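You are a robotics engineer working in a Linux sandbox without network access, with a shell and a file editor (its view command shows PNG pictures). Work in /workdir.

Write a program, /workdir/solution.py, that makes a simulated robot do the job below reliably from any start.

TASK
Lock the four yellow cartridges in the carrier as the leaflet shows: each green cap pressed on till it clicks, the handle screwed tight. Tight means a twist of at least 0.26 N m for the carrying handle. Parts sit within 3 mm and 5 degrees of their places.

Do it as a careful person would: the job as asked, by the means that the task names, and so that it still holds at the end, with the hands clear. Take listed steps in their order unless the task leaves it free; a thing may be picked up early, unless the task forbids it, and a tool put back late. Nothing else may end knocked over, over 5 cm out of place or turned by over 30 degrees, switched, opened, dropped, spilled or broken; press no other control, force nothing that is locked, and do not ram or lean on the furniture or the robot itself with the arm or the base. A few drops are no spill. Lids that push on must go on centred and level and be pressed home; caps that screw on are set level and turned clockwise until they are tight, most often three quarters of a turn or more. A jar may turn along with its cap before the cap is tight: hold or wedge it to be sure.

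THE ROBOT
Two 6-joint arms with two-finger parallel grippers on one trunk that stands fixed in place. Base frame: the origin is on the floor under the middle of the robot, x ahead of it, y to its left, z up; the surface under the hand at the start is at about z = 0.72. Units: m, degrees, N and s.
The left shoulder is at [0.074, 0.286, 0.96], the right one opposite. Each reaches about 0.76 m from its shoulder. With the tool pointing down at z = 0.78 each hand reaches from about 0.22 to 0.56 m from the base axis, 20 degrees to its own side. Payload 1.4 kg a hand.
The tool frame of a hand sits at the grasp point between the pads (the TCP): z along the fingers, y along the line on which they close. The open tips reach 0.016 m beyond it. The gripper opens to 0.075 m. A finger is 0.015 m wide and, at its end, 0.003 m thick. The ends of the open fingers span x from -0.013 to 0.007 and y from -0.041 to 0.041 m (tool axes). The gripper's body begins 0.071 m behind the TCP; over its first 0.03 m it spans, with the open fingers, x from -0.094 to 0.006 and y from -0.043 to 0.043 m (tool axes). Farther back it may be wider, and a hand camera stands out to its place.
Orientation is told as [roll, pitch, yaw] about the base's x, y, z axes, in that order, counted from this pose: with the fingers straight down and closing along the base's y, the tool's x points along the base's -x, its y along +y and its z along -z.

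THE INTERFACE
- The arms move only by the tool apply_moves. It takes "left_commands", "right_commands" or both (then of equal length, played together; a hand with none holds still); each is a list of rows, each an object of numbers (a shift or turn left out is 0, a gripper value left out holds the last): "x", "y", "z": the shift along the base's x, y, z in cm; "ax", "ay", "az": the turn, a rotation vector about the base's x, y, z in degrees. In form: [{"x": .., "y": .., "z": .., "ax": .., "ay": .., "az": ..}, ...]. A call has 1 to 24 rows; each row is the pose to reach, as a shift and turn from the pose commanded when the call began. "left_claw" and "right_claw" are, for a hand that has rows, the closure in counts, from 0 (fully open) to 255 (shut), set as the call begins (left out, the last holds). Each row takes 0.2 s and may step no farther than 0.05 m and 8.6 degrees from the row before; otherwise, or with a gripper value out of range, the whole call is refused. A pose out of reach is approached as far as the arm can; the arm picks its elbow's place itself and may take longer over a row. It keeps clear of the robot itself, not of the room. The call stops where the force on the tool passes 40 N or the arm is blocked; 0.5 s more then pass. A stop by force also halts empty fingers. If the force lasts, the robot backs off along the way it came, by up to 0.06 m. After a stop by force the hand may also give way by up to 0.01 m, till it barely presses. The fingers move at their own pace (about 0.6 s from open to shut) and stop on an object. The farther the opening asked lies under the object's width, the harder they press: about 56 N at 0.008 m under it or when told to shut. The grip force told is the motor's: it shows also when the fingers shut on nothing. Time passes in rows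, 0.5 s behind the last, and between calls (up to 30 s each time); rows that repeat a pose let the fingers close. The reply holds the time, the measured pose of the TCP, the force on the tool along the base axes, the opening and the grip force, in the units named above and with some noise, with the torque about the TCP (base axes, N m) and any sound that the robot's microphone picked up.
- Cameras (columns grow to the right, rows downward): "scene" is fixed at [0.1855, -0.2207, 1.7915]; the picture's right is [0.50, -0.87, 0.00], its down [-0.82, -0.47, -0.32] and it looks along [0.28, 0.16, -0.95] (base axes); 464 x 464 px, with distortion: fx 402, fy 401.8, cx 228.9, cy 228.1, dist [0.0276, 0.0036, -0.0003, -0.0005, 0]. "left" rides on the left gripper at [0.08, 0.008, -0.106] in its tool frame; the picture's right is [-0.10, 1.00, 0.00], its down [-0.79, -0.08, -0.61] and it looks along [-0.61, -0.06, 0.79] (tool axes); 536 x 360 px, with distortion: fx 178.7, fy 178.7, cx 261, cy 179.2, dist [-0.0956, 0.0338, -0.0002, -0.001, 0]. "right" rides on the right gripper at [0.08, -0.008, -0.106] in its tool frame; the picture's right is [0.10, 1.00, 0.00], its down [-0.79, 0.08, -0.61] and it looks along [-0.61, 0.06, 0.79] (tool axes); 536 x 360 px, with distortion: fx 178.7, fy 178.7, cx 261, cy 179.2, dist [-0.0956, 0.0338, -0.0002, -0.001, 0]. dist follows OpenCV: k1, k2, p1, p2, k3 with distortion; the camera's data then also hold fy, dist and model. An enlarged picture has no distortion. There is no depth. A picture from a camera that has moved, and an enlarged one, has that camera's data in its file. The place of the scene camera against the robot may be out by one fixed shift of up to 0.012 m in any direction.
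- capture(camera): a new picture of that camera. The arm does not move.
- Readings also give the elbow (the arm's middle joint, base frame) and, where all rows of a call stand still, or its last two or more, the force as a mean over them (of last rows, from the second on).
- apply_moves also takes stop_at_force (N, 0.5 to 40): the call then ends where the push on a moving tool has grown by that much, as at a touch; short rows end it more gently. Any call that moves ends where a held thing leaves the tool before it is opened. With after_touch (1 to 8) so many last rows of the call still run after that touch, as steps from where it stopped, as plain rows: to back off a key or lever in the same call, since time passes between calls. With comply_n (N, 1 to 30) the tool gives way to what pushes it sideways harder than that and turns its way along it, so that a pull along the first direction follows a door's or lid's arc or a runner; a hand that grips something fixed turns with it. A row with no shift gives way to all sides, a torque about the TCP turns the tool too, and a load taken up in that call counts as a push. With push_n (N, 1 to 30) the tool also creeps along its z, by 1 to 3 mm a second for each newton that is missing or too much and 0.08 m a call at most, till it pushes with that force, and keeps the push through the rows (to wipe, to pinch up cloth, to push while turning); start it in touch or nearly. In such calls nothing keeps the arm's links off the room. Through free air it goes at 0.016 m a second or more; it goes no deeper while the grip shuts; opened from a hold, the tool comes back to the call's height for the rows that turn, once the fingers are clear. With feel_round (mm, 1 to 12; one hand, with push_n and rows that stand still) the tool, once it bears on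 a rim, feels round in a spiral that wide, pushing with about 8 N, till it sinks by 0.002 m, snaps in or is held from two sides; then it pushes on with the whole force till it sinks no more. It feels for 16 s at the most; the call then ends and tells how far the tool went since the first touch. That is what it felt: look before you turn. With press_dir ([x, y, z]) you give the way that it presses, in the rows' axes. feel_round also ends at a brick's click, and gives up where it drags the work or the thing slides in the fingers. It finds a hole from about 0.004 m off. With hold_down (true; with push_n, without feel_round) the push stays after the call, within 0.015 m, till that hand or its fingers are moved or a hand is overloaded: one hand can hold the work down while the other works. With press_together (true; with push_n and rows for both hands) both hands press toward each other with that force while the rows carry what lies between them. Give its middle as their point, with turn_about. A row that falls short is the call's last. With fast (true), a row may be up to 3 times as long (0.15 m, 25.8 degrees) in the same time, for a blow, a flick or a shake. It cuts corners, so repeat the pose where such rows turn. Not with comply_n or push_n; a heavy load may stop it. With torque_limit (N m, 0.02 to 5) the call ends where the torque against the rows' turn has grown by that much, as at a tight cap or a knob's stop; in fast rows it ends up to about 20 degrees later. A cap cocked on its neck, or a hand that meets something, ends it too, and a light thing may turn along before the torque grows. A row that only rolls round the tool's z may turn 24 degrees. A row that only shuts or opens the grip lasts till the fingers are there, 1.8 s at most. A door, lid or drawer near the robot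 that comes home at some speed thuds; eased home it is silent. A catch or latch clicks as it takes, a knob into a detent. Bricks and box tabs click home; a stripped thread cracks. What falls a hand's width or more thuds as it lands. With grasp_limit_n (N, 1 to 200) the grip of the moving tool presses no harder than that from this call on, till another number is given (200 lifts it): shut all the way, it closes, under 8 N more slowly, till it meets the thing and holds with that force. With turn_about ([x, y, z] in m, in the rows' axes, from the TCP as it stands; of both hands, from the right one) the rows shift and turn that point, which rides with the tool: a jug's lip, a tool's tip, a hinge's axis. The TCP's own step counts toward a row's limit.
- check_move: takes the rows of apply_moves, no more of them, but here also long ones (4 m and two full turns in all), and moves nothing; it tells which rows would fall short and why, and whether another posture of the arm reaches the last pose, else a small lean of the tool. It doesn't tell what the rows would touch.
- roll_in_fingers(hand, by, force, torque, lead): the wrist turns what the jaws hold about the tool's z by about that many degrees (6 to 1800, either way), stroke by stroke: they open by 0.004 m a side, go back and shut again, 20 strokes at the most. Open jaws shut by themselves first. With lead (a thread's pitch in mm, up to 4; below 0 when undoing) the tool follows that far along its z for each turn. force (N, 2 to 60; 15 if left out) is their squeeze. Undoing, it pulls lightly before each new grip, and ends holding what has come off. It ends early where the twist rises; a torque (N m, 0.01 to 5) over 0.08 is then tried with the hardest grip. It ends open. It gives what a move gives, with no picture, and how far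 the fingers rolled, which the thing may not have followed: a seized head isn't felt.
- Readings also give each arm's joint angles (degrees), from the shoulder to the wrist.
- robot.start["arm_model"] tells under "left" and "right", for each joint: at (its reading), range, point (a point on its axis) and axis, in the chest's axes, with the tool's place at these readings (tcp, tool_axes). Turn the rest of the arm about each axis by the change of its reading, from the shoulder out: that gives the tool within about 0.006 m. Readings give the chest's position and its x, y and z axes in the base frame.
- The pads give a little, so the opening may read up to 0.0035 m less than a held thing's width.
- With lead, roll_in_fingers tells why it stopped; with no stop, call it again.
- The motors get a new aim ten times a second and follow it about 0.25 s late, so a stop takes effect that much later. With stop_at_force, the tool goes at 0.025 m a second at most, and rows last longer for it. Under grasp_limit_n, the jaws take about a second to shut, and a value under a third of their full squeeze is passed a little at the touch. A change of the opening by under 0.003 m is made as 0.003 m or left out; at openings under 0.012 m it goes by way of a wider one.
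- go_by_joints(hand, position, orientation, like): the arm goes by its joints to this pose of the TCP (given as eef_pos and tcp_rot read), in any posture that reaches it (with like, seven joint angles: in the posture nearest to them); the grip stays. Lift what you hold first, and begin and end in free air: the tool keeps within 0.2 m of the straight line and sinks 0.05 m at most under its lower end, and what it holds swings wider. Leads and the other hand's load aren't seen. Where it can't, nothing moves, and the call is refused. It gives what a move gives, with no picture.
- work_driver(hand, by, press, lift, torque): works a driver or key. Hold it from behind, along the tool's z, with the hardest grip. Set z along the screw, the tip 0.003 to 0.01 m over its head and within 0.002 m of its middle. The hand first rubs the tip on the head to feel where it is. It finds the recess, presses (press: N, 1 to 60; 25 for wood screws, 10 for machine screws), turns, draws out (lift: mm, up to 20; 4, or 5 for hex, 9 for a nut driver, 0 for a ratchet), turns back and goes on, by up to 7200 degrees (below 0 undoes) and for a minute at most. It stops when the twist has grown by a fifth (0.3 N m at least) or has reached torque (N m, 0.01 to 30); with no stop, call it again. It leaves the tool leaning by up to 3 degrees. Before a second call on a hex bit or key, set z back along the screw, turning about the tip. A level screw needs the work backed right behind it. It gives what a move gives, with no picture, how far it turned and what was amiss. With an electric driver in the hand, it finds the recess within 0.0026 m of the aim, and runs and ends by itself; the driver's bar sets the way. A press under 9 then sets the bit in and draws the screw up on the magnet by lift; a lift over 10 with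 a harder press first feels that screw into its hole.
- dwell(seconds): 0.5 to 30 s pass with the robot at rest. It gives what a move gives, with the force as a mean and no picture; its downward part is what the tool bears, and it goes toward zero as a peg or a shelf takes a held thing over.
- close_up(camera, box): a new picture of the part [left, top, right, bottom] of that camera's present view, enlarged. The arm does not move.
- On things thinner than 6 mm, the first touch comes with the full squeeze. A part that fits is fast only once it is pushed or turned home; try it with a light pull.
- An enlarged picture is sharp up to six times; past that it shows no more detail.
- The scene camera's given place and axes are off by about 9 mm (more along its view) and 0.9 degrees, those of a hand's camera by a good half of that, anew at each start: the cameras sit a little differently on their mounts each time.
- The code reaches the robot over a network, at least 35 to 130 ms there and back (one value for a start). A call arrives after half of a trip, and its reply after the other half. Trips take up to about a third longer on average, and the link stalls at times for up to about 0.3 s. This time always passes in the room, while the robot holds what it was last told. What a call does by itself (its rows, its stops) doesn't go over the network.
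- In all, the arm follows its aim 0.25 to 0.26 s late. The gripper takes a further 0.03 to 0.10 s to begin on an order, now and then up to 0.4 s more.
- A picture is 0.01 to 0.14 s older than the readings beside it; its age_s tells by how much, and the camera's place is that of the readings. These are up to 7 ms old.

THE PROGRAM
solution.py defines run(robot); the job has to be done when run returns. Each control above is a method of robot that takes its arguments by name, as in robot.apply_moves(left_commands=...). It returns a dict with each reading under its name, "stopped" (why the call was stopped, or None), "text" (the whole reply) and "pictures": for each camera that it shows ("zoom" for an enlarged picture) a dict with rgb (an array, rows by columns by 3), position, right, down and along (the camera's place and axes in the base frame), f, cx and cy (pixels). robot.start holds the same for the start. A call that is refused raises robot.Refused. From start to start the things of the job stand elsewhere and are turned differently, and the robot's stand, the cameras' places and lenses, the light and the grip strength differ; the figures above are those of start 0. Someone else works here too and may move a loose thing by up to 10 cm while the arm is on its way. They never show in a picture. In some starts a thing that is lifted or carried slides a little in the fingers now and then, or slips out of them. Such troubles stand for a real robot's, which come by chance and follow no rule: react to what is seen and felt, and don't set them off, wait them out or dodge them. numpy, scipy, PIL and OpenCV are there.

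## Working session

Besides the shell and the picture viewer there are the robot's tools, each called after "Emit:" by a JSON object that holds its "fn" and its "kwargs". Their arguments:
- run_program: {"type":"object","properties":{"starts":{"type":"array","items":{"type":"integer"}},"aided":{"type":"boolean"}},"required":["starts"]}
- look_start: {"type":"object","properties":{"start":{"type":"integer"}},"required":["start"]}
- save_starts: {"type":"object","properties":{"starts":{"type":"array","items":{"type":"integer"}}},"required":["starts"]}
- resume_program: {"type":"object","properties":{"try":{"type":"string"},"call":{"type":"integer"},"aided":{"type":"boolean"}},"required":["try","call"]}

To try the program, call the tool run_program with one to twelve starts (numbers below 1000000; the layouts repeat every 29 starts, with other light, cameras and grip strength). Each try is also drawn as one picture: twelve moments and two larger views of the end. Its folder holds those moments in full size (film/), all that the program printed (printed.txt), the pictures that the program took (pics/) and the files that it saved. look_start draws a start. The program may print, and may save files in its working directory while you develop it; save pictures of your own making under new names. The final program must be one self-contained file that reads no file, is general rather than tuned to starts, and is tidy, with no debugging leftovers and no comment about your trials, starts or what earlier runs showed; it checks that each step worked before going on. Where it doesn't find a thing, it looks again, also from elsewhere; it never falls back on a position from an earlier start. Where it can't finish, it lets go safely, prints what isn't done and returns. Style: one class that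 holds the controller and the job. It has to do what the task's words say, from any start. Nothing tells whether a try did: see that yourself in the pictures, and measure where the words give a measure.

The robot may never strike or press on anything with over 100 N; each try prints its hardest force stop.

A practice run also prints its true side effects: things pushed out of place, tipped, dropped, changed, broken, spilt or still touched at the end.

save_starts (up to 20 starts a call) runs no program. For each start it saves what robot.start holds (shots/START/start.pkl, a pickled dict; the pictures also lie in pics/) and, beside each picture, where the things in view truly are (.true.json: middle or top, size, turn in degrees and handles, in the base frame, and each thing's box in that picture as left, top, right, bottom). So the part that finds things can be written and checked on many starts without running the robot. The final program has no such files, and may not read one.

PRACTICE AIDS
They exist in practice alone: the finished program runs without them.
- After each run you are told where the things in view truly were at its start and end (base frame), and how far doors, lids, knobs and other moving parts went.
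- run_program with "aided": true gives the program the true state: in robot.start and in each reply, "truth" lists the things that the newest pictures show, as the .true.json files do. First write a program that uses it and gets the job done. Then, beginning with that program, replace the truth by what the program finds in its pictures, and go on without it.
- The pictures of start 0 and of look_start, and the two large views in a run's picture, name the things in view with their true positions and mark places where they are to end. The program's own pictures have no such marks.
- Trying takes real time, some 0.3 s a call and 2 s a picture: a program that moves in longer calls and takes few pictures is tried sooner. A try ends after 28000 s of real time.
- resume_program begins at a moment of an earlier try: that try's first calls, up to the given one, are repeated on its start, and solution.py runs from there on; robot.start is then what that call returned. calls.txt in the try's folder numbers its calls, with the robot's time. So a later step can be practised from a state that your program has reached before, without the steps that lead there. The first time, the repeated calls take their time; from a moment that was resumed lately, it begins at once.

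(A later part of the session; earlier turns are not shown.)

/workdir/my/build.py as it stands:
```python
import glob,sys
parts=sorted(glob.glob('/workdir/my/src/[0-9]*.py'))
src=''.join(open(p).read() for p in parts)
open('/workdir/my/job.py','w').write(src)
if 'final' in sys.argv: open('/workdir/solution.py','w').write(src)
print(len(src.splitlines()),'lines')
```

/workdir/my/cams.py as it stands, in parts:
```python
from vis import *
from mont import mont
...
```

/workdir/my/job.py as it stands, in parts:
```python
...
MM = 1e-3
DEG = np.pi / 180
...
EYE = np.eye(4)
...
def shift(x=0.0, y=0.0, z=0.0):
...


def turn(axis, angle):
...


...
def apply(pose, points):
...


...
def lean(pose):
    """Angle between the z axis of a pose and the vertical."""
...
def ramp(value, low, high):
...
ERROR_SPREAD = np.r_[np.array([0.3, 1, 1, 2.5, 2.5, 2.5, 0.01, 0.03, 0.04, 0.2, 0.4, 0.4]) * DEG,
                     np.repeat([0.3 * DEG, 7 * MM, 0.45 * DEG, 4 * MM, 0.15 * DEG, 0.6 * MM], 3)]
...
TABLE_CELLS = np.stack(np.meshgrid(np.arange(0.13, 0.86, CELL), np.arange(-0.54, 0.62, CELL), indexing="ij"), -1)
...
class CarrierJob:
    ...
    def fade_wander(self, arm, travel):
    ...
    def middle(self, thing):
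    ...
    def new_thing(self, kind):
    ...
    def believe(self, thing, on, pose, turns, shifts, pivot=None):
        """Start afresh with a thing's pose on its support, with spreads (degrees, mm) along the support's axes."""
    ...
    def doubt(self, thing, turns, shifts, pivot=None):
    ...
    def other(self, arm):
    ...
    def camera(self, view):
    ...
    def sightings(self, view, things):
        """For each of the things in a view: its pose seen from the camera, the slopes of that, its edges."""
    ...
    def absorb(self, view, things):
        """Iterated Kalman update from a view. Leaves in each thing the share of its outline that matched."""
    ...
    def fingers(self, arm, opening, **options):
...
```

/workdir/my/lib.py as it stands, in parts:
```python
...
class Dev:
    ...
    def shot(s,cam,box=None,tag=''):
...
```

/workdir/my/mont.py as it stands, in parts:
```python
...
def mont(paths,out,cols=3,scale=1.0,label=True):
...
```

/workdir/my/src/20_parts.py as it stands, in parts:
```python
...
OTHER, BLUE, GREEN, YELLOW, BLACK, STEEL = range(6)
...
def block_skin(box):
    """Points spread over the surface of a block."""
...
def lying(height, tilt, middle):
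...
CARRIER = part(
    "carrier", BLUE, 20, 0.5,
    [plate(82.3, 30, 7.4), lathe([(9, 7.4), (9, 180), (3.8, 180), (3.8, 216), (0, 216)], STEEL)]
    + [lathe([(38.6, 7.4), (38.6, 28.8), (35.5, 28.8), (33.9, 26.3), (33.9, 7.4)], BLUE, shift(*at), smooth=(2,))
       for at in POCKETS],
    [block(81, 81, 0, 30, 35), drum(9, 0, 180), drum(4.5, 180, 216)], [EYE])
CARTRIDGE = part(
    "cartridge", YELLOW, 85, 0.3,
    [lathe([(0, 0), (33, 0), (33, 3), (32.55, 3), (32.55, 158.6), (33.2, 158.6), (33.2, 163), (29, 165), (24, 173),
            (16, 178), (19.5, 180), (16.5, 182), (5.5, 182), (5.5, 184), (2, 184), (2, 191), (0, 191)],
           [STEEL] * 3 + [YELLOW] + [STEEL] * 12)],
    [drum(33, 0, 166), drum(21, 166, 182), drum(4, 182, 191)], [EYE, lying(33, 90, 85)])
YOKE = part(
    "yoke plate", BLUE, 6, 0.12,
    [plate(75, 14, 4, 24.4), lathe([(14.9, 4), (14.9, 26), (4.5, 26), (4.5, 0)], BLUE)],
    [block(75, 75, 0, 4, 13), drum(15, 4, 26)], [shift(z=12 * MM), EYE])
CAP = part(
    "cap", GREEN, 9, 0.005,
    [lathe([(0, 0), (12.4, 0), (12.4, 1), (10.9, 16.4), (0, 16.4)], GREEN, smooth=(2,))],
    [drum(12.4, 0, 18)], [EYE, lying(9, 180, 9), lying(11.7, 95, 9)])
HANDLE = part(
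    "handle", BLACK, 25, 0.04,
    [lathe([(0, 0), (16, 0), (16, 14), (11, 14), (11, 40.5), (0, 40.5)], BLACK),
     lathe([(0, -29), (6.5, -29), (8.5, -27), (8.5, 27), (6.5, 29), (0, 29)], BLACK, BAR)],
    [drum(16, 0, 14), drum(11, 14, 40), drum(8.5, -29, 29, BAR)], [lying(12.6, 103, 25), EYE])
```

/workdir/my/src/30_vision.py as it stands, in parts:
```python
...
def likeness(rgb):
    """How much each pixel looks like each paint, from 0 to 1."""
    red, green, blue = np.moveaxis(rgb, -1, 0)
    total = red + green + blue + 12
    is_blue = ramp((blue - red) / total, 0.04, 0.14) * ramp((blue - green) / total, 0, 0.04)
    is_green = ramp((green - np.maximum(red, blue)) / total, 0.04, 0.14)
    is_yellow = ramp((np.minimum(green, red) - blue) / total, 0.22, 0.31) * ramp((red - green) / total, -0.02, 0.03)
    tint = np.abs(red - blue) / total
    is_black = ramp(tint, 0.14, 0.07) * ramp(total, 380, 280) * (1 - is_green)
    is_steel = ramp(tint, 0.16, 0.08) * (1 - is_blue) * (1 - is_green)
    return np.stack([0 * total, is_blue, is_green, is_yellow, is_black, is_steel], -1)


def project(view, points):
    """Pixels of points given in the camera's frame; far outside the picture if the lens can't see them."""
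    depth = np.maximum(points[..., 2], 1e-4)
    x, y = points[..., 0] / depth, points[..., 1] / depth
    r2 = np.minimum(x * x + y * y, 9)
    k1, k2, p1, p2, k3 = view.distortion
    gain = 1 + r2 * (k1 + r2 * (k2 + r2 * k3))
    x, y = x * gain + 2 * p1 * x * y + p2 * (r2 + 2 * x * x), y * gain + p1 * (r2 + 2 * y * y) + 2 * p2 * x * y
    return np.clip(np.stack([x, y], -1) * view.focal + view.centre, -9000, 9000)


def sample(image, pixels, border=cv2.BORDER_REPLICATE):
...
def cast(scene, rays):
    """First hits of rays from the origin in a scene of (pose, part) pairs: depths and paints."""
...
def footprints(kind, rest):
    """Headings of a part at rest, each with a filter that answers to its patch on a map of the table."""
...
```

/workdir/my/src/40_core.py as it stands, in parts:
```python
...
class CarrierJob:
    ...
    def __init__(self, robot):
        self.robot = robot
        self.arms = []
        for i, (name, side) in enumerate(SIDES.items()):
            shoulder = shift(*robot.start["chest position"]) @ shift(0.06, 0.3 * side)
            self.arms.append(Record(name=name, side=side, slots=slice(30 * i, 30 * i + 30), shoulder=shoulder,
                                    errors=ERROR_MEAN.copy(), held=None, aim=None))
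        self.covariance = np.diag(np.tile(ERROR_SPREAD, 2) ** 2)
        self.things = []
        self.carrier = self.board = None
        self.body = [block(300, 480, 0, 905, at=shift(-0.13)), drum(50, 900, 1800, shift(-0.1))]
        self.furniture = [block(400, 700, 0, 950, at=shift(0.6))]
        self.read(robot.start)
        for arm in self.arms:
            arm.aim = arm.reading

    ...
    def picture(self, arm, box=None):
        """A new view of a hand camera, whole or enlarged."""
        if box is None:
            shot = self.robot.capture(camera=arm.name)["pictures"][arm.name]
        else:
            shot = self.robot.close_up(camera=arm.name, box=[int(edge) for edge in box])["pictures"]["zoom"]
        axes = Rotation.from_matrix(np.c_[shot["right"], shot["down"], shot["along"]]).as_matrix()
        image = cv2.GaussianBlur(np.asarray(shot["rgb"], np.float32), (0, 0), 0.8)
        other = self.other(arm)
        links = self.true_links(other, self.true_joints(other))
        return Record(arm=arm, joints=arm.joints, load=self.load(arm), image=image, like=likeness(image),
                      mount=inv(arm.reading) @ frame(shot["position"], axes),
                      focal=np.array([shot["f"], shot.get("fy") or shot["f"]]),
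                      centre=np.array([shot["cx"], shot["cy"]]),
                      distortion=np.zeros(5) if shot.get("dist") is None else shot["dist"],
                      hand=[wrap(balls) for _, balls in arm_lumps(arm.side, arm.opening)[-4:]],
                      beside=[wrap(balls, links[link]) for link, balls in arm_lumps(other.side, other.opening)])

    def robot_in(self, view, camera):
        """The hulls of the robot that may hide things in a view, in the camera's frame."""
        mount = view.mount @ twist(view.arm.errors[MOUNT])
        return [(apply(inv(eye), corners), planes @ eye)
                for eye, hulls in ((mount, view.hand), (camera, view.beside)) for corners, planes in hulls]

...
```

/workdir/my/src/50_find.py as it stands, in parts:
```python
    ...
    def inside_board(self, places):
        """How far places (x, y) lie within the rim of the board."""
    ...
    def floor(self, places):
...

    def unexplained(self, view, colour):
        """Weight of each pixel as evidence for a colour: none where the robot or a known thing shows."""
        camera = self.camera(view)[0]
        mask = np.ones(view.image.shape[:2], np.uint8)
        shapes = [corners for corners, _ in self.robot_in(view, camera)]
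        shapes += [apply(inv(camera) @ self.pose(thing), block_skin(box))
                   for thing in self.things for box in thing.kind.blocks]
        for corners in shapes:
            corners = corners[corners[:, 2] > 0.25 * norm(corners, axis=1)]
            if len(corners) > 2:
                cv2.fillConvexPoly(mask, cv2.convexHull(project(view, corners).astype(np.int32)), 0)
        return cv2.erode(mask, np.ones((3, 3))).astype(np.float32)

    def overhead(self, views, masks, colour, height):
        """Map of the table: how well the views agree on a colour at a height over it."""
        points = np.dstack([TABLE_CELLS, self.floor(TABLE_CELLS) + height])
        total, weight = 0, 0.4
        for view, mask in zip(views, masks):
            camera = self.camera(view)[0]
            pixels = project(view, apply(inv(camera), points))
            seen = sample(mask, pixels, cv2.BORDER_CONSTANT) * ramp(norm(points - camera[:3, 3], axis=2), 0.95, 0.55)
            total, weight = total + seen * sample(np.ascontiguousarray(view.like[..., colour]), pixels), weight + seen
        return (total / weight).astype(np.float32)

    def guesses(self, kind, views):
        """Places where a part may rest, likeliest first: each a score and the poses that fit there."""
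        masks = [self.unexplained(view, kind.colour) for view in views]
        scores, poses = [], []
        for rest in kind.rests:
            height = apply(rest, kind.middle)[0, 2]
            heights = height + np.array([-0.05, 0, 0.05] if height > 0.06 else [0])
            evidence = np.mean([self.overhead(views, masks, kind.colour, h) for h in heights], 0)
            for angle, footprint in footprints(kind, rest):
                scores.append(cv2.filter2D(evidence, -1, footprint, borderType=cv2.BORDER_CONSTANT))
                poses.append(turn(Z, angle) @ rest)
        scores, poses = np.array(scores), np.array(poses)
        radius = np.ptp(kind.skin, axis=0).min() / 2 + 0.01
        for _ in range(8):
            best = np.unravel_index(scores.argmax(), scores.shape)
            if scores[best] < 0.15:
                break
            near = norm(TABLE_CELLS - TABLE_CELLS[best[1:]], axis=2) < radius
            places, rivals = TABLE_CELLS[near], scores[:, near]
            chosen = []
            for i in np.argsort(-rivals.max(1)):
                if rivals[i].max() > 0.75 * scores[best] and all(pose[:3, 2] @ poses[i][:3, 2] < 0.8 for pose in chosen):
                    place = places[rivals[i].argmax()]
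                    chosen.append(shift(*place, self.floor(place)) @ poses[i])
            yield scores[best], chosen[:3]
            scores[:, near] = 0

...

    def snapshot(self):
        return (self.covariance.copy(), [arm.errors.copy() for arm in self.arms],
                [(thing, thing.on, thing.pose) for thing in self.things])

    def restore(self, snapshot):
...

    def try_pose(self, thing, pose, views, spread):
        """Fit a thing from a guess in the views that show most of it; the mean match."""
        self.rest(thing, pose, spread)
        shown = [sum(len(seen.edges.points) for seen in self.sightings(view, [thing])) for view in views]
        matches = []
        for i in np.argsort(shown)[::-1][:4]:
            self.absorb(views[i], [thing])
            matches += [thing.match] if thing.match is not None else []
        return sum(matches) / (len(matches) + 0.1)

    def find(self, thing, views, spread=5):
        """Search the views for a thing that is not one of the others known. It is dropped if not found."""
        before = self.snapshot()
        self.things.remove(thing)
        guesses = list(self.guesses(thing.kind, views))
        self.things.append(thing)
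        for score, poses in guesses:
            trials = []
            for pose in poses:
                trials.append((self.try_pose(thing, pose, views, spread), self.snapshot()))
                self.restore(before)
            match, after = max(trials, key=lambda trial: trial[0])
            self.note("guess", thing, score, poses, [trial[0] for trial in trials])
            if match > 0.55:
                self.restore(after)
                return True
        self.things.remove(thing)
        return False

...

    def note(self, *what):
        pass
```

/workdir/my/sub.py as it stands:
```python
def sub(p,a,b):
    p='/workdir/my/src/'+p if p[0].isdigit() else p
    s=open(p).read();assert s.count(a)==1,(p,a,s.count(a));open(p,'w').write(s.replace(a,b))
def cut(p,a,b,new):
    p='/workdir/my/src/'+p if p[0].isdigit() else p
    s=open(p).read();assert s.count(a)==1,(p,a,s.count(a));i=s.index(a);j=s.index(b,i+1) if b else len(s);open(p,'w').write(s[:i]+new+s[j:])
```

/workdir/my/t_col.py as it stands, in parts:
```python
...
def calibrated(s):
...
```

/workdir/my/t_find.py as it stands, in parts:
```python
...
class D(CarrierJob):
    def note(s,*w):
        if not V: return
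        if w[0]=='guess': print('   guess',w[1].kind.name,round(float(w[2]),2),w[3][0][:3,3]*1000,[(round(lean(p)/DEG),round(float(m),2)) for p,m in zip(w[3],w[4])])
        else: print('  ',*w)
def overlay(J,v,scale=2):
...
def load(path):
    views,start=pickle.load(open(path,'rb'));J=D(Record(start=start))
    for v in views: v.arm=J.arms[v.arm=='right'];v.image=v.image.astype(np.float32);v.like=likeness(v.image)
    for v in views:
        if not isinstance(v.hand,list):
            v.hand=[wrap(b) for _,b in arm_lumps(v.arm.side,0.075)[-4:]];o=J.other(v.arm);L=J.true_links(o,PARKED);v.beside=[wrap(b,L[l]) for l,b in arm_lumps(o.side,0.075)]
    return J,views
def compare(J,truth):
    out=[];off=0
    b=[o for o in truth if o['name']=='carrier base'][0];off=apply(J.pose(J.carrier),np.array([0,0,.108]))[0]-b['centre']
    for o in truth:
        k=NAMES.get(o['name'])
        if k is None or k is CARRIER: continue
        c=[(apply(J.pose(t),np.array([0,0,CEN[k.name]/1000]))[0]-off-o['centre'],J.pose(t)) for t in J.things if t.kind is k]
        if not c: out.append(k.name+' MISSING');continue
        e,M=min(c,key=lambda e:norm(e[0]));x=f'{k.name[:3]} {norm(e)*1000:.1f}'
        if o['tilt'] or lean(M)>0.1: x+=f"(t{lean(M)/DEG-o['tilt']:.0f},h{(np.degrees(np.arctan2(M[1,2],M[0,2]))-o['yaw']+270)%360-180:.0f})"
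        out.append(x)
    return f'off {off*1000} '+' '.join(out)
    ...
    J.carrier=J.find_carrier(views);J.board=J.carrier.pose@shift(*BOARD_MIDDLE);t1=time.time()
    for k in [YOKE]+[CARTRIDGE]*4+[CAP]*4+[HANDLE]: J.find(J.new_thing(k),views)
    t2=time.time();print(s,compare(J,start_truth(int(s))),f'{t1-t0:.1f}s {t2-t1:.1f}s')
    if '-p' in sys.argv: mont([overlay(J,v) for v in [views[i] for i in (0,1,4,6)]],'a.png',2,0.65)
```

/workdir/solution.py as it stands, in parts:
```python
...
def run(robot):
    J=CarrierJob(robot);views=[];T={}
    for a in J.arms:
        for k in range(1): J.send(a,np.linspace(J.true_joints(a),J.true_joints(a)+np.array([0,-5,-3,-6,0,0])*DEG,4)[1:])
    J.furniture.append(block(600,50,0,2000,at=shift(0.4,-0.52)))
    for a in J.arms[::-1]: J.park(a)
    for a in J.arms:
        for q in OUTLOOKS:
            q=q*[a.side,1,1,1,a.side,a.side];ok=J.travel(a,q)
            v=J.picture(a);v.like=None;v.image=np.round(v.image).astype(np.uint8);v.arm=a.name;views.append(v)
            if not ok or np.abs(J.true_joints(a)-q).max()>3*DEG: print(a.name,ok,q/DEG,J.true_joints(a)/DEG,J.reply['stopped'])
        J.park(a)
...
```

View /workdir/my/a.png

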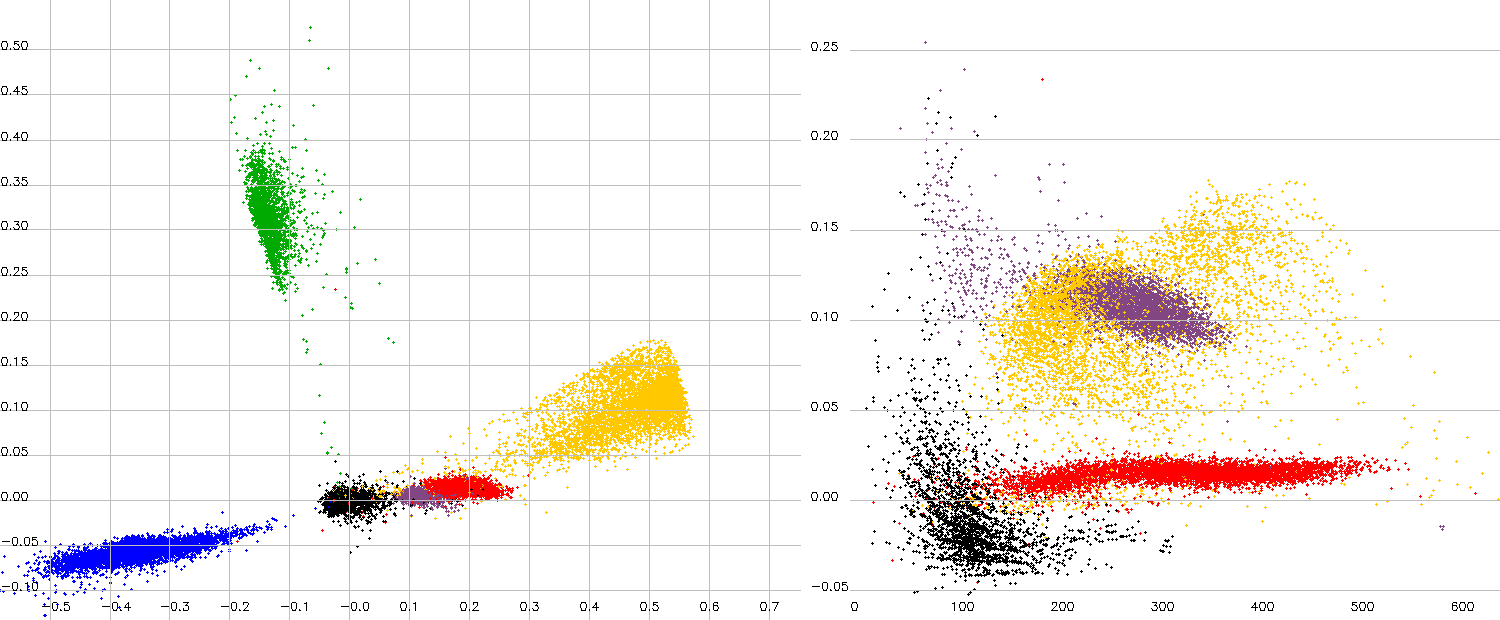

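```bash
cd /workdir/my; python3 - <<'E'
from sub import *
cut('30_vision.py','    is_blue = ramp','\n\ndef project','''    warm, leafy = (red - blue) / total, (green - (red + blue) / 2) / total
    is_blue = ramp(-warm - leafy, 0.05, 0.2)
    is_green = ramp(leafy - 0.5 * warm, 0.04, 0.2)
    is_yellow = ramp(warm + 3 * leafy, 0.31, 0.5) * ramp(warm, 0.1, 0.25)
    is_grey = ramp(np.abs(warm) + np.abs(leafy), 0.125, 0.065)
    return np.stack([0 * total, is_blue, is_green, is_yellow, is_grey * ramp(total, 350, 250), is_grey], -1)
''')
sub('30_vision.py','"""How much each pixel looks','"""How much each white-balanced pixel looks')
sub('40_core.py','np.asarray(shot["rgb"], np.float32), (0, 0), 0.8)','np.asarray(shot["rgb"] / arm.white, np.float32), (0, 0), 0.8)')
sub('40_core.py','held=None, aim=None))','held=None, aim=None, white=np.ones(3)))')
sub('40_core.py','    def robot_in(','''    def balance_white(self, view):
        """Take the camera's colour cast from the grey fingers."""
        mask = np.zeros(view.image.shape[:2], np.uint8)
        for corners, _ in self.robot_in(view, EYE)[2:4]:
            cv2.fillConvexPoly(mask, cv2.convexHull(project(view, corners).astype(np.int32)), 1)
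        grey = view.image[cv2.erode(mask, np.ones((25, 25))) > 0] + 0.1
        view.arm.white = view.arm.white * np.median(grey / grey.mean(1, keepdims=True), 0)

    def robot_in(''')
sub('t_find.py',"    return J,views","""    for a in J.arms:
        J.balance_white([v for v in views if v.arm is a][0])
    for v in views: v.image=(v.image/v.arm.white).astype(np.float32);v.like=likeness(v.image)
    return J,views""")
sub('50_find.py',"        return cv2.erode(mask, np.ones((3, 3))).astype(np.float32)","        return cv2.erode(mask, np.ones((3, 3))) * (1 - view.like[..., STEEL] * (colour == YELLOW) * 0.8).astype(np.float32)")
sub('20_parts.py',"[EYE, lying(9, 180, 9), lying(11.7, 95, 9)]","[EYE]")
sub('50_find.py',"match > 0.55","match > 0.45")
sub('t_find.py',"[YOKE]+[CARTRIDGE]*4+[CAP]*4","[CARTRIDGE]*4+[YOKE]+[CAP]*4")
E
python3 build.py; python3 t_find.py 0 1 3 4 6 10 12 13 14 15 19
```

```text
988 lines
0 off [ 6.2 -4.7 -0.6] car 2.8(t-0,h0) car 2.9 car 2.4 car 5.0 yok 1.3 han 1.1(t1,h1) cap 1.2 cap 19.8 cap 0.9 cap 0.5 1.7s 4.9s
1 off [ 9.  -5.4 -0. ] car 1.6(t0,h0) car 2.8 car 3.0 car 3.3 yok 1.9 han 1.8(t-1,h1) cap 1.3 cap 1.4 cap 0.7 cap 1.5 1.7s 4.7s
3 off [-5.5 -1.6 -0.1] car 2.1 car 1.9(t0,h1) car 5.8 car 154.4 yok 1.0 han 0.6(t-1,h-0) cap 1.0 cap 1.8 cap 0.9 cap 0.7 1.6s 7.1s
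4 off [12.  -6.9 -0.3] car 4.7(t-0,h-1) car 2.8(t-0,h-1) car 2.8 car 4.9 yok 2.1 han 1.2(t-1,h-0) cap 16.9 cap 2.1 cap 1.4 cap 1.5 1.7s 4.7s
6 off [ 5.4 -6.9 -0.1] car 2.7 car 26.4(t-0,h-0) car 2.2 car 2.4 yok 2.1 han 1.4(t0,h-1) cap 0.7 cap 0.7 cap 1.0 cap 0.7 1.7s 5.0s
10 off [-12.1  -1.3  -0.6] car 1.7 car 2.2 car 1.6 car 2.9 yok 1.4 han 0.9(t1,h-0) cap 0.7 cap 1.8 cap 1.9 cap 0.8 1.6s 4.9s
12 off [ -0.9 -19.9  -0.6] car 3.0 car 5.0 car 2.4 car 2.6 yok 11.0 han 2.0(t-0,h-1) cap 3.5 cap 2.2 cap 2.0 cap 5.3 1.7s 5.1s
13 off [11.3 -6.3 -0.3] car 1.5 car 4.5 car 1.6 car 1.7 yok 2.0 han 2.1(t-0,h-2) cap 0.5 cap 1.4 cap 1.0 cap 0.7 1.7s 5.5s
14 off [-0.5 -7.9 -0.6] car 2.3 car 2.2 car 1.9 car 3.5 yok 2.4 han 3.6(t4,h-1) cap 1.3 cap 0.9 cap 1.5 cap 0.9 1.8s 6.0s
15 off [-23.3  -1.8  -0.7] car 2.2 car 2.4 car 2.0 car 2.9 yok 1.0 han 1.0(t-2,h1) cap 0.9 cap 1.1 cap 1.0 cap 1.0(t-180,h21) 1.8s 5.6s
19 off [-2.5  0.3 -0.4] car 1.5 car 28.9(t-0,h0) car 2.6 car 2.9 yok 2.1 han 2.2(t-1,h0) cap 1.2 cap 1.3 cap 1.5 cap 0.9 1.8s 5.5s
```

```bash
cd /workdir/my; cat > t_crop.py <<'E'
from t_col import *
ims=[]
for s in (6,19,0,3):
    J,views=calibrated(s);t=[t for t in J.things if t.kind is CARTRIDGE and lean(t.pose)>1][0]
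    n=[sum(len(x.edges.points) for x in J.sightings(v,[t])) for v in views]
    for i in np.argsort(n)[::-1][:4]:
        v=views[i];u=project(v,apply(inv(J.camera(v)[0]),J.middle(t)))[0];im=np.pad(overlay(J,v,3),((300,300),(300,300),(0,0)))
        x,y=(u*3+300).astype(int);ims.append(im[y-130:y+130,x-160:x+160])
mont(ims,'a.png',4)
E
python3 t_crop.py; python3 t_find.py 3 12 -v | cut -c1-150
```

```text
   guess carrier 0.5 [340.  24. 735.] [(0, 0.58)]
   carrier 9 158 0.7764505119453926
   carrier 8 135 0.7523584905660378
   carrier 5 135 0.7912524850894633
   carrier 4 129 0.8302583025830258
   carrier 3 113 0.8194842406876791
   carrier 1 112 0.8048780487804879
   carrier 6 86 0.7784431137724551
   carrier 2 35 0.2727272727272727
   carrier 7 25 None
   guess cartridge 0.68 [377.1 149.1 768. ] [(90, 0.77), (90, 0.67)]
   guess cartridge 0.58 [492.8 536.7 768. ] [(90, 0.18), (90, 0.24), (0, 0.64)]
   guess cartridge 0.59 [327.8 411.3 753. ] [(90, 0.28), (90, 0.34)]
   guess cartridge 0.52 [217. 192. 735.] [(0, 0.65), (90, 0.19), (90, 0.26)]
   guess cartridge 0.6 [327.8 411.3 753. ] [(90, 0.36), (90, 0.31)]
   guess cartridge 0.52 [319. 535. 768.] [(90, 0.29), (90, 0.28), (0, 0.45)]
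   guess cartridge 0.49 [310.2 462.3 753. ] [(90, 0.25), (90, 0.11)]
   guess cartridge 0.41 [322. 405. 735.] [(0, 0.31), (90, 0.21), (90, 0.22)]
   guess cartridge 0.29 [301.9 511.1 753. ] [(90, 0.13), (90, 0.07), (90, 0.05)]
   guess cartridge 0.28 [356.6 488.5 753. ] [(90, 0.2), (90, 0.19), (90, 0.2)]
   guess cartridge 0.27 [322. 360. 735.] [(0, 0.1)]
   guess cartridge 0.25 [ 607. -110.  753.] [(90, 0.1), (90, 0.05), (90, 0.13)]
   guess yoke plate 0.84 [ 382. -315.  747.] [(0, 0.95)]
   guess cap 0.82 [ 403. -102.  735.] [(0, 0.96)]
   guess cap 0.82 [463. -33. 735.] [(0, 0.93)]
   guess cap 0.81 [ 478. -195.  735.] [(0, 0.93)]
   guess cap 0.8 [214.  -9. 735.] [(0, 0.95)]
   guess handle 0.7 [ 232.2 -104.9  753.2] [(103, 0.64), (103, 0.42), (103, 0.42)]
3 off [-5.5 -1.6 -0.1] car 2.1 car 1.9(t0,h1) car 5.8 car 154.4 yok 1.0 han 0.6(t-1,h-0) cap 1.0 cap 1.8 cap 0.9 cap 0.7 1.8s 7.4s
   guess carrier 0.53 [403. -15. 735.] [(0, 0.88)]
   carrier 3 168 0.7644444444444445
   carrier 9 167 0.8252911813643926
   carrier 6 150 0.8903654485049834
   carrier 1 134 0.8176100628930818
   carrier 8 122 0.8421052631578947
   carrier 5 103 0.6798866855524079
   carrier 7 72 0.75
   carrier 0 65 0.41353383458646614
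   carrier 2 44 0.7233201581027668
   guess cartridge 0.56 [459.8 485.7 768. ] [(90, 0.24), (90, 0.23), (0, 0.72)]
   guess cartridge 0.49 [406. 114. 735.] [(0, 0.83), (90, 0.15), (90, 0.15)]
   guess cartridge 0.44 [277. 108. 735.] [(0, 0.71), (90, 0.17), (90, 0.13)]
   guess cartridge 0.42 [259. -48. 735.] [(0, 0.69), (90, 0.16), (90, 0.2)]
   guess yoke plate 0.83 [ 433. -390.  735.] [(0, 0.96)]
   guess cap 0.77 [ 493. -270.  735.] [(0, 0.85)]
   guess cap 0.76 [ 487. -168.  735.] [(0, 0.83)]
   guess cap 0.73 [ 295. -168.  735.] [(0, 0.9)]
   guess cap 0.72 [ 544. -378.  735.] [(0, 0.69)]
   guess handle 0.62 [ 363.8 -185.9  753.2] [(103, 0.8), (103, 0.58), (103, 0.55)]
12 off [ -0.9 -19.9  -0.6] car 3.0 car 5.0 car 2.4 car 2.6 yok 11.0 han 2.0(t-0,h-1) cap 3.5 cap 2.2 cap 2.0 cap 5.3 1.8s 5.4s
```

View /workdir/my/a.png

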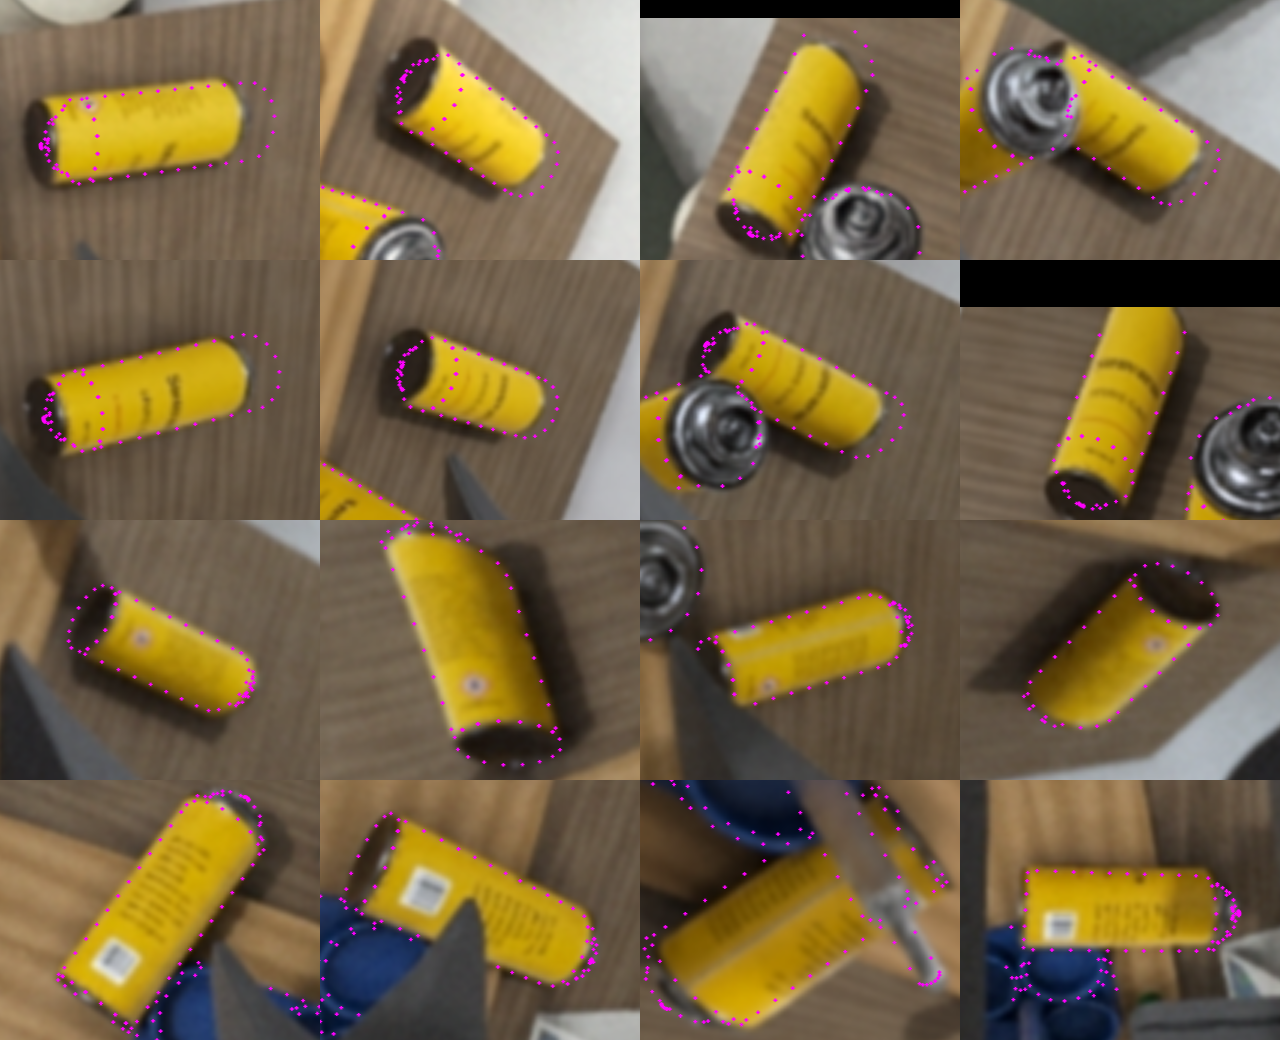

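```bash
cd /workdir/my; python3 - <<'E'
from sub import *
cut('50_find.py','    def guesses','    def snapshot','''    def guesses(self, kind, rest, views):
        """Places where a part may rest in this way, likeliest first: each a score and the poses that fit there."""
        masks = [self.unexplained(view, kind.colour) for view in views]
        height = apply(rest, kind.middle)[0, 2]
        levels = {0: 1} if height < 0.06 else {-0.13: -0.3, -0.07: 0.4, 0: 0.4, 0.06: 0.4, 0.13: -0.3}
        evidence = sum(weight * self.overhead(views, masks, kind.colour, height + h) for h, weight in levels.items())
        angles, filters = zip(*footprints(kind, rest))
        scores = np.array([cv2.filter2D(evidence, -1, kernel, borderType=cv2.BORDER_CONSTANT) for kernel in filters])
        poses = turn(Z, np.array(angles)) @ rest
        for _ in range(6):
            best = np.unravel_index(scores.argmax(), scores.shape)
            if scores[best] < 0.2:
                break
            near = norm(TABLE_CELLS - TABLE_CELLS[best[1:]], axis=2) < np.ptp(kind.skin, axis=0).min() / 2 + 0.01
            places, rivals, chosen = TABLE_CELLS[near], scores[:, near], []
            for i in np.argsort(-rivals.max(1)):
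                if rivals[i].max() > 0.8 * scores[best] and all(pose[:3, 2] @ poses[i][:3, 2] < 0.5 for pose in chosen):
                    place = places[rivals[i].argmax()]
                    chosen.append(shift(*place, self.floor(place)) @ poses[i])
            yield scores[best], chosen[:3]
            scores[:, near] = 0

    def rest(self, thing, pose, spread):
        """Believe that a thing rests at about this pose. At the board's rim its height and tilt are open."""
        at_rim = abs(self.inside_board(apply(pose, thing.kind.middle)[0, :2])) < 0.025
        tilt = 0.15 if lean(pose) % np.pi < DEG else 15 if at_rim else 2 if thing.kind is HANDLE else 0.5
        height = 10 if at_rim or thing.kind is YOKE else 0.4
        self.believe(thing, None, pose, (tilt, tilt, 6), (spread, spread, height))

''')
cut('50_find.py','    def try_pose','    def note','''    def by_showing(self, thing, views):
        """The views that show a thing, those that show most of it first."""
        shown = [sum(len(seen.edges.points) for seen in self.sightings(view, [thing])) for view in views]
        return [views[i] for i in np.argsort(shown)[::-1] if shown[i]]

    def fill(self, thing, view):
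        """Area in pixels by which the paints agree rather than disagree with the thing's pose."""
        camera = self.camera(view)[0]
        pose = inv(camera) @ self.pose(thing)
        skin = apply(pose, thing.kind.skin)
        skin = skin[:, :2] / np.maximum(skin[:, 2:], 0.03)
        low, high = skin.min(0) - 0.01, skin.max(0) + 0.01
        rays = np.c_[np.array(list(product(*np.linspace(low, high, 70).T))), np.ones(4900)]
        depth, paint = cast([(pose, thing.kind)], rays)
        others = [(inv(camera) @ self.pose(other), other.kind) for other in self.things if other is not thing]
        pixels = project(view, rays)[None]
        like = np.choose(paint, [sample(np.ascontiguousarray(view.like[..., i]), pixels)[0] for i in range(6)])
        seen = sample(self.uncovered(view, []), pixels, cv2.BORDER_CONSTANT)[0] * (depth < cast(others, rays)[0])
        return (like - 0.4) @ seen * np.prod((high - low) * view.focal) / 4900

    def choose_pose(self, thing, poses, views, spread):
        """Fit a resting thing from each of some rival poses and keep the best fit; its mean match."""
        before, trials = self.snapshot(), []
        for pose in poses:
            self.rest(thing, pose, spread)
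            matches = []
            for view in self.by_showing(thing, views)[:4]:
                self.absorb(view, [thing])
                matches += [thing.match] if thing.match is not None else []
            fill = sum(self.fill(thing, view) for view in views) if len(poses) > 1 else 0
            trials.append(Record(match=sum(matches) / (len(matches) + 0.1), fill=fill, after=self.snapshot()))
            self.restore(before)
        self.note("rivals", thing, poses, trials)
        least = max(0.45, 0.75 * max(trial.match for trial in trials))
        best = max(trials, key=lambda trial: (trial.match > least, trial.fill))
        if best.match > least:
            self.restore(best.after)
        return best.match > least

    def find(self, thing, views, spread=8):
        """Search the views for a thing that is not one of the others known. It is dropped if not found."""
        for rest in thing.kind.rests:
            self.things.remove(thing)
            guesses = list(self.guesses(thing.kind, rest, views))
            self.things.append(thing)
            if any(self.choose_pose(thing, poses, views, spread) for _, poses in guesses):
                return True
        self.things.remove(thing)
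        return False

    def find_carrier(self, views):
        """Find the carrier in the single view that shows it best, as the arms are not yet known well."""
        best = [max([score for score, _ in self.guesses(CARRIER, EYE, [view])], default=0) for view in views]
        for i in np.argsort(best)[::-1]:
            carrier = self.new_thing(CARRIER)
            if self.find(carrier, [views[i]], 25):
                for view in self.by_showing(carrier, views[:i] + views[i + 1:]):
                    self.absorb(view, [carrier])
                return carrier
        return None

    def refit(self, views):
        """Go through the views once more with all known things, giving less weight to the first fits."""
        self.covariance[:60, :60] += np.diag(np.tile(0.2 * ERROR_SPREAD, 2) ** 2)
        for thing in self.things:
            self.doubt(thing, (0, 0, 1), (3, 3, 0))
        for view in views:
            self.fade_wander(view.arm, 1)
            self.absorb(view, self.things)

''')
cut('50_find.py','    def unexplained','    def overhead','''    def uncovered(self, view, things):
        """Mask of the pixels in which neither the robot nor one of these things shows."""
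        camera = self.camera(view)[0]
        mask = np.ones(view.image.shape[:2], np.uint8)
        shapes = [corners for corners, _ in self.robot_in(view, camera)]
        shapes += [apply(inv(camera) @ self.pose(thing), block_skin(box)) for thing in things for box in thing.kind.blocks]
        for corners in shapes:
            corners = corners[corners[:, 2] > 0.25 * norm(corners, axis=1)]
            if len(corners) > 2:
                cv2.fillConvexPoly(mask, cv2.convexHull(project(view, corners).astype(np.int32)), 0)
        return cv2.erode(mask, np.ones((3, 3))).astype(np.float32)

''')
sub('50_find.py','''        masks = [self.unexplained(view, kind.colour) for view in views]
''','''        masks = [self.uncovered(view, self.things) for view in views]
        if kind is CARTRIDGE:  # its steel top may hide all of its yellow
            masks = [mask * (1 - 0.8 * view.like[..., STEEL]) for mask, view in zip(masks, views)]
''')
sub('20_parts.py',"[shift(z=12 * MM), EYE]","[shift(z=10 * MM)]")
sub('t_find.py',"""if w[0]=='guess': print('   guess',w[1].kind.name,round(float(w[2]),2),w[3][0][:3,3]*1000,[(round(lean(p)/DEG),round(float(m),2)) for p,m in zip(w[3],w[4])])""","""if w[0]=='rivals': print('   guess',w[1].kind.name,w[2][0][:3,3]*1000,[(round(lean(p)/DEG),round(np.arctan2(p[1,2],p[0,2])/DEG),round(float(m.match),2),round(m.fill)) for p,m in zip(w[2],w[3])]) if len(w[2])>1 or w[3][0].match<0.6 else 0""")
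sub('t_find.py',"    t2=time.time();","    J.refit(views);t2=time.time();")
sub('t_find.py',"-o['yaw']+270)%360-180","-(o['yaw'] if k is not CARTRIDGE else abs(o['yaw']))+270)%360-180")
E
python3 build.py; python3 t_find.py 0 1 3 4 6 10 12 13 14 15 19 -v
```

```text
1012 lines
   guess cartridge [388. 348. 735.] [(0, 0, 0.6, 0)]
   guess cartridge [679. 180. 720.] [(0, 0, 0.23, 0)]
   guess cartridge [736. 192. 720.] [(0, 0, 0.17, 0)]
   guess cartridge [637. 168. 720.] [(0, 0, 0.09, 0)]
   guess cartridge [652.3 183.2 753. ] [(90, 10, 0.74, 4413), (90, -170, 0.74, 4474)]
   guess handle [ 565.4 -252.   753.2] [(103, 180, 0.71, 617), (103, -60, 0.44, 464), (103, 60, 0.45, 409)]
0 off [  2.3 -12.9  -0.5] car 28.1(t0,h-180) car 3.0 car 1.9 car 3.8 yok 3.1 han 1.4(t0,h1) cap 1.3 cap 1.9 cap 0.8 cap 1.2 1.8s 6.5s
   guess cartridge [634.  78. 720.] [(0, 0, 0.22, 0)]
   guess cartridge [691.  75. 720.] [(0, 0, 0.2, 0)]
   guess cartridge [606.  81. 753.] [(90, 0, 0.75, 3854), (90, 180, 0.72, 3844)]
   guess handle [ 264.6 -270.   753.2] [(103, 0, 0.62, 1565), (103, -120, 0.5, 1316), (103, 130, 0.34, 1166)]
1 off [  2.  -12.9   0. ] car 1.5(t-0,h0) car 2.3 car 2.6 car 3.1 yok 2.5 han 1.0(t-2,h0) cap 1.2 cap 0.7 cap 0.6 cap 1.9 1.8s 6.7s
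   guess carrier [340.  24. 735.] [(0, 0, 0.58, 0)]
   guess cartridge [487.  90. 735.] [(0, 0, 0.2, 0)]
   guess cartridge [448. 114. 735.] [(0, 0, 0.21, 0)]
   guess cartridge [377.1 143.1 768. ] [(90, -20, 0.77, 6596), (90, 160, 0.69, 5903)]
   guess handle [ 232.2 -104.9  753.2] [(103, -120, 0.66, 1742), (103, 120, 0.43, 1291), (103, 10, 0.43, 1321)]
3 off [-4.3 -4.  -0.2] car 3.4 car 2.6(t0,h1) car 2.1 car 1.9 yok 2.2 han 0.7(t-1,h-0) cap 0.6 cap 1.1 cap 0.5 cap 0.3 1.9s 6.6s
   guess cartridge [688. 102. 720.] [(0, 0, 0.16, 0)]
   guess cartridge [694. 219. 720.] [(0, 0, 0.19, 0)]
   guess cartridge [733. 105. 720.] [(0, 0, 0.11, 0)]
   guess cartridge [751. 243. 720.] [(0, 0, 0.17, 0)]
   guess cartridge [643. 105. 720.] [(0, 0, 0.09, 0)]
   guess cartridge [697. 264. 720.] [(0, 0, 0.15, 0)]
   guess cartridge [664.3 108.2 753. ] [(90, 10, 0.7, 4398), (90, -170, 0.68, 4451)]
   guess cartridge [700. 222. 720.] [(0, 0, 0.16, 0)]
   guess cartridge [757. 246. 720.] [(0, 0, 0.17, 0)]
   guess cartridge [700. 267. 720.] [(0, 0, 0.13, 0)]
   guess cartridge [831.7 257.8 753. ] [(90, -170, 0.71, 3029), (90, 10, 0.74, 2988)]
   guess handle [ 289.7 -202.9  753.2] [(103, 70, 0.77, 1087), (103, -50, 0.49, 839), (103, -160, 0.49, 797)]
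4 off [  3.1 -12.1  -0.5] car 25.0(t0,h179) car 26.2(t0,h179) car 3.0 car 3.2 yok 4.1 han 1.3(t-1,h-0) cap 2.9 cap 1.9 cap 1.5 cap 1.9 1.8s 9.1s
   guess cartridge [643. 333. 720.] [(0, 0, 0.14, 0)]
   guess cartridge [610. 303. 720.] [(0, 0, 0.14, 0)]
   guess cartridge [691. 324. 720.] [(0, 0, 0.15, 0)]
   guess cartridge [607.3 335.8 753. ] [(90, -10, 0.73, 3707), (90, 170, 0.74, 3694)]
   guess handle [445.7  68.3 753.2] [(103, 130, 0.76, 871), (103, 10, 0.54, 677), (103, -110, 0.47, 586)]
6 off [ -2.4 -16.8  -0.1] car 2.6 car 2.9(t-0,h-6) car 1.9 car 2.9 yok 3.6 han 1.7(t0,h-1) cap 0.7 cap 0.8 cap 0.9 cap 0.7 1.9s 6.8s
   guess handle [ 464.8 -180.   753.2] [(103, -80, 0.84, 732), (103, 50, 0.61, 527), (103, 160, 0.55, 473)]
10 off [-9.3 -0.6 -0.5] car 1.8 car 2.4 car 1.5 car 2.1 yok 2.1 han 0.8(t0,h0) cap 0.5 cap 1.7 cap 1.5 cap 1.2 1.8s 6.0s
   guess handle [ 363.8 -182.9  753.2] [(103, -60, 0.84, 853), (103, 60, 0.54, 658), (103, 170, 0.55, 653)]
12 off [  0.6 -16.3  -0.2] car 2.1 car 4.1 car 2.0 car 2.6 yok 4.6 han 2.1(t-1,h-1) cap 3.3 cap 1.7 cap 1.9 cap 4.7 1.9s 6.1s
   guess cartridge [361. 273. 735.] [(0, 0, 0.57, 0)]
   guess cartridge [385. 396. 735.] [(0, 0, 0.58, 0)]
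   guess handle [595.2 -14.9 738.2] [(103, -120, 0.44, 908), (103, 120, 0.45, 933), (103, -10, 0.75, 1328)]
13 off [ 12.3 -10.4  -0.6] car 1.6 car 1.9 car 1.3 car 2.0 yok 2.8 han 1.6(t1,h-1) cap 0.9 cap 0.7 cap 1.7 cap 0.7 2.0s 6.1s
   guess cartridge [214. 135. 735.] [(0, 0, 0.44, 0)]
   guess cartridge [388. 225. 735.] [(0, 0, 0.52, 0)]
   guess cartridge [211. 132. 735.] [(0, 0, 0.44, 0)]
   guess cartridge [211. 129. 735.] [(0, 0, 0.47, 0)]
   guess cap [ 286. -228.  735.] [(0, 0, 0.6, 0)]
   guess handle [489.9  24.2 738.2] [(103, -30, 0.54, 1408), (103, -150, 0.41, 685), (103, 100, 0.48, 1027)]
14 off [-0.4 -8.3 -0.7] car 2.1 car 2.4 car 1.8 car 2.9 yok 3.1 han 2.5(t-7,h-4) cap 1.5 cap 1.1 cap 1.3 cap 1.3 1.8s 6.1s
   guess handle [ 300.6 -183.   753.2] [(103, 0, 0.65, 834), (103, 120, 0.51, 612), (103, -120, 0.6, 601)]
15 off [-18.7  -6.   -0.9] car 2.3 car 2.6 car 2.3 car 2.2 yok 2.8 han 1.0(t-2,h1) cap 1.5 cap 0.7 cap 0.7 cap 1.3(t-180,h24) 1.9s 5.7s
   guess cartridge [394. 354. 735.] [(0, 0, 0.6, 0)]
   guess cartridge [685. 234. 720.] [(0, 0, 0.23, 0)]
   guess cartridge [649. 210. 720.] [(0, 0, 0.12, 0)]
   guess cartridge [730. 228. 720.] [(0, 0, 0.11, 0)]
   guess cartridge [651. 231. 753.] [(90, 0, 0.78, 3052), (90, 180, 0.7, 3004)]
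   guess handle [ 292.4 -204.   753.2] [(103, 180, 0.66, 1481), (103, 60, 0.4, 1199), (103, -60, 0.47, 1426)]
19 off [-9.8 -2.3 -0.4] car 2.7 car 1.9(t0,h-4) car 1.8 car 2.0 yok 2.7 han 1.8(t-1,h0) cap 1.0 cap 1.4 cap 1.2 cap 1.1 2.0s 7.2s
```

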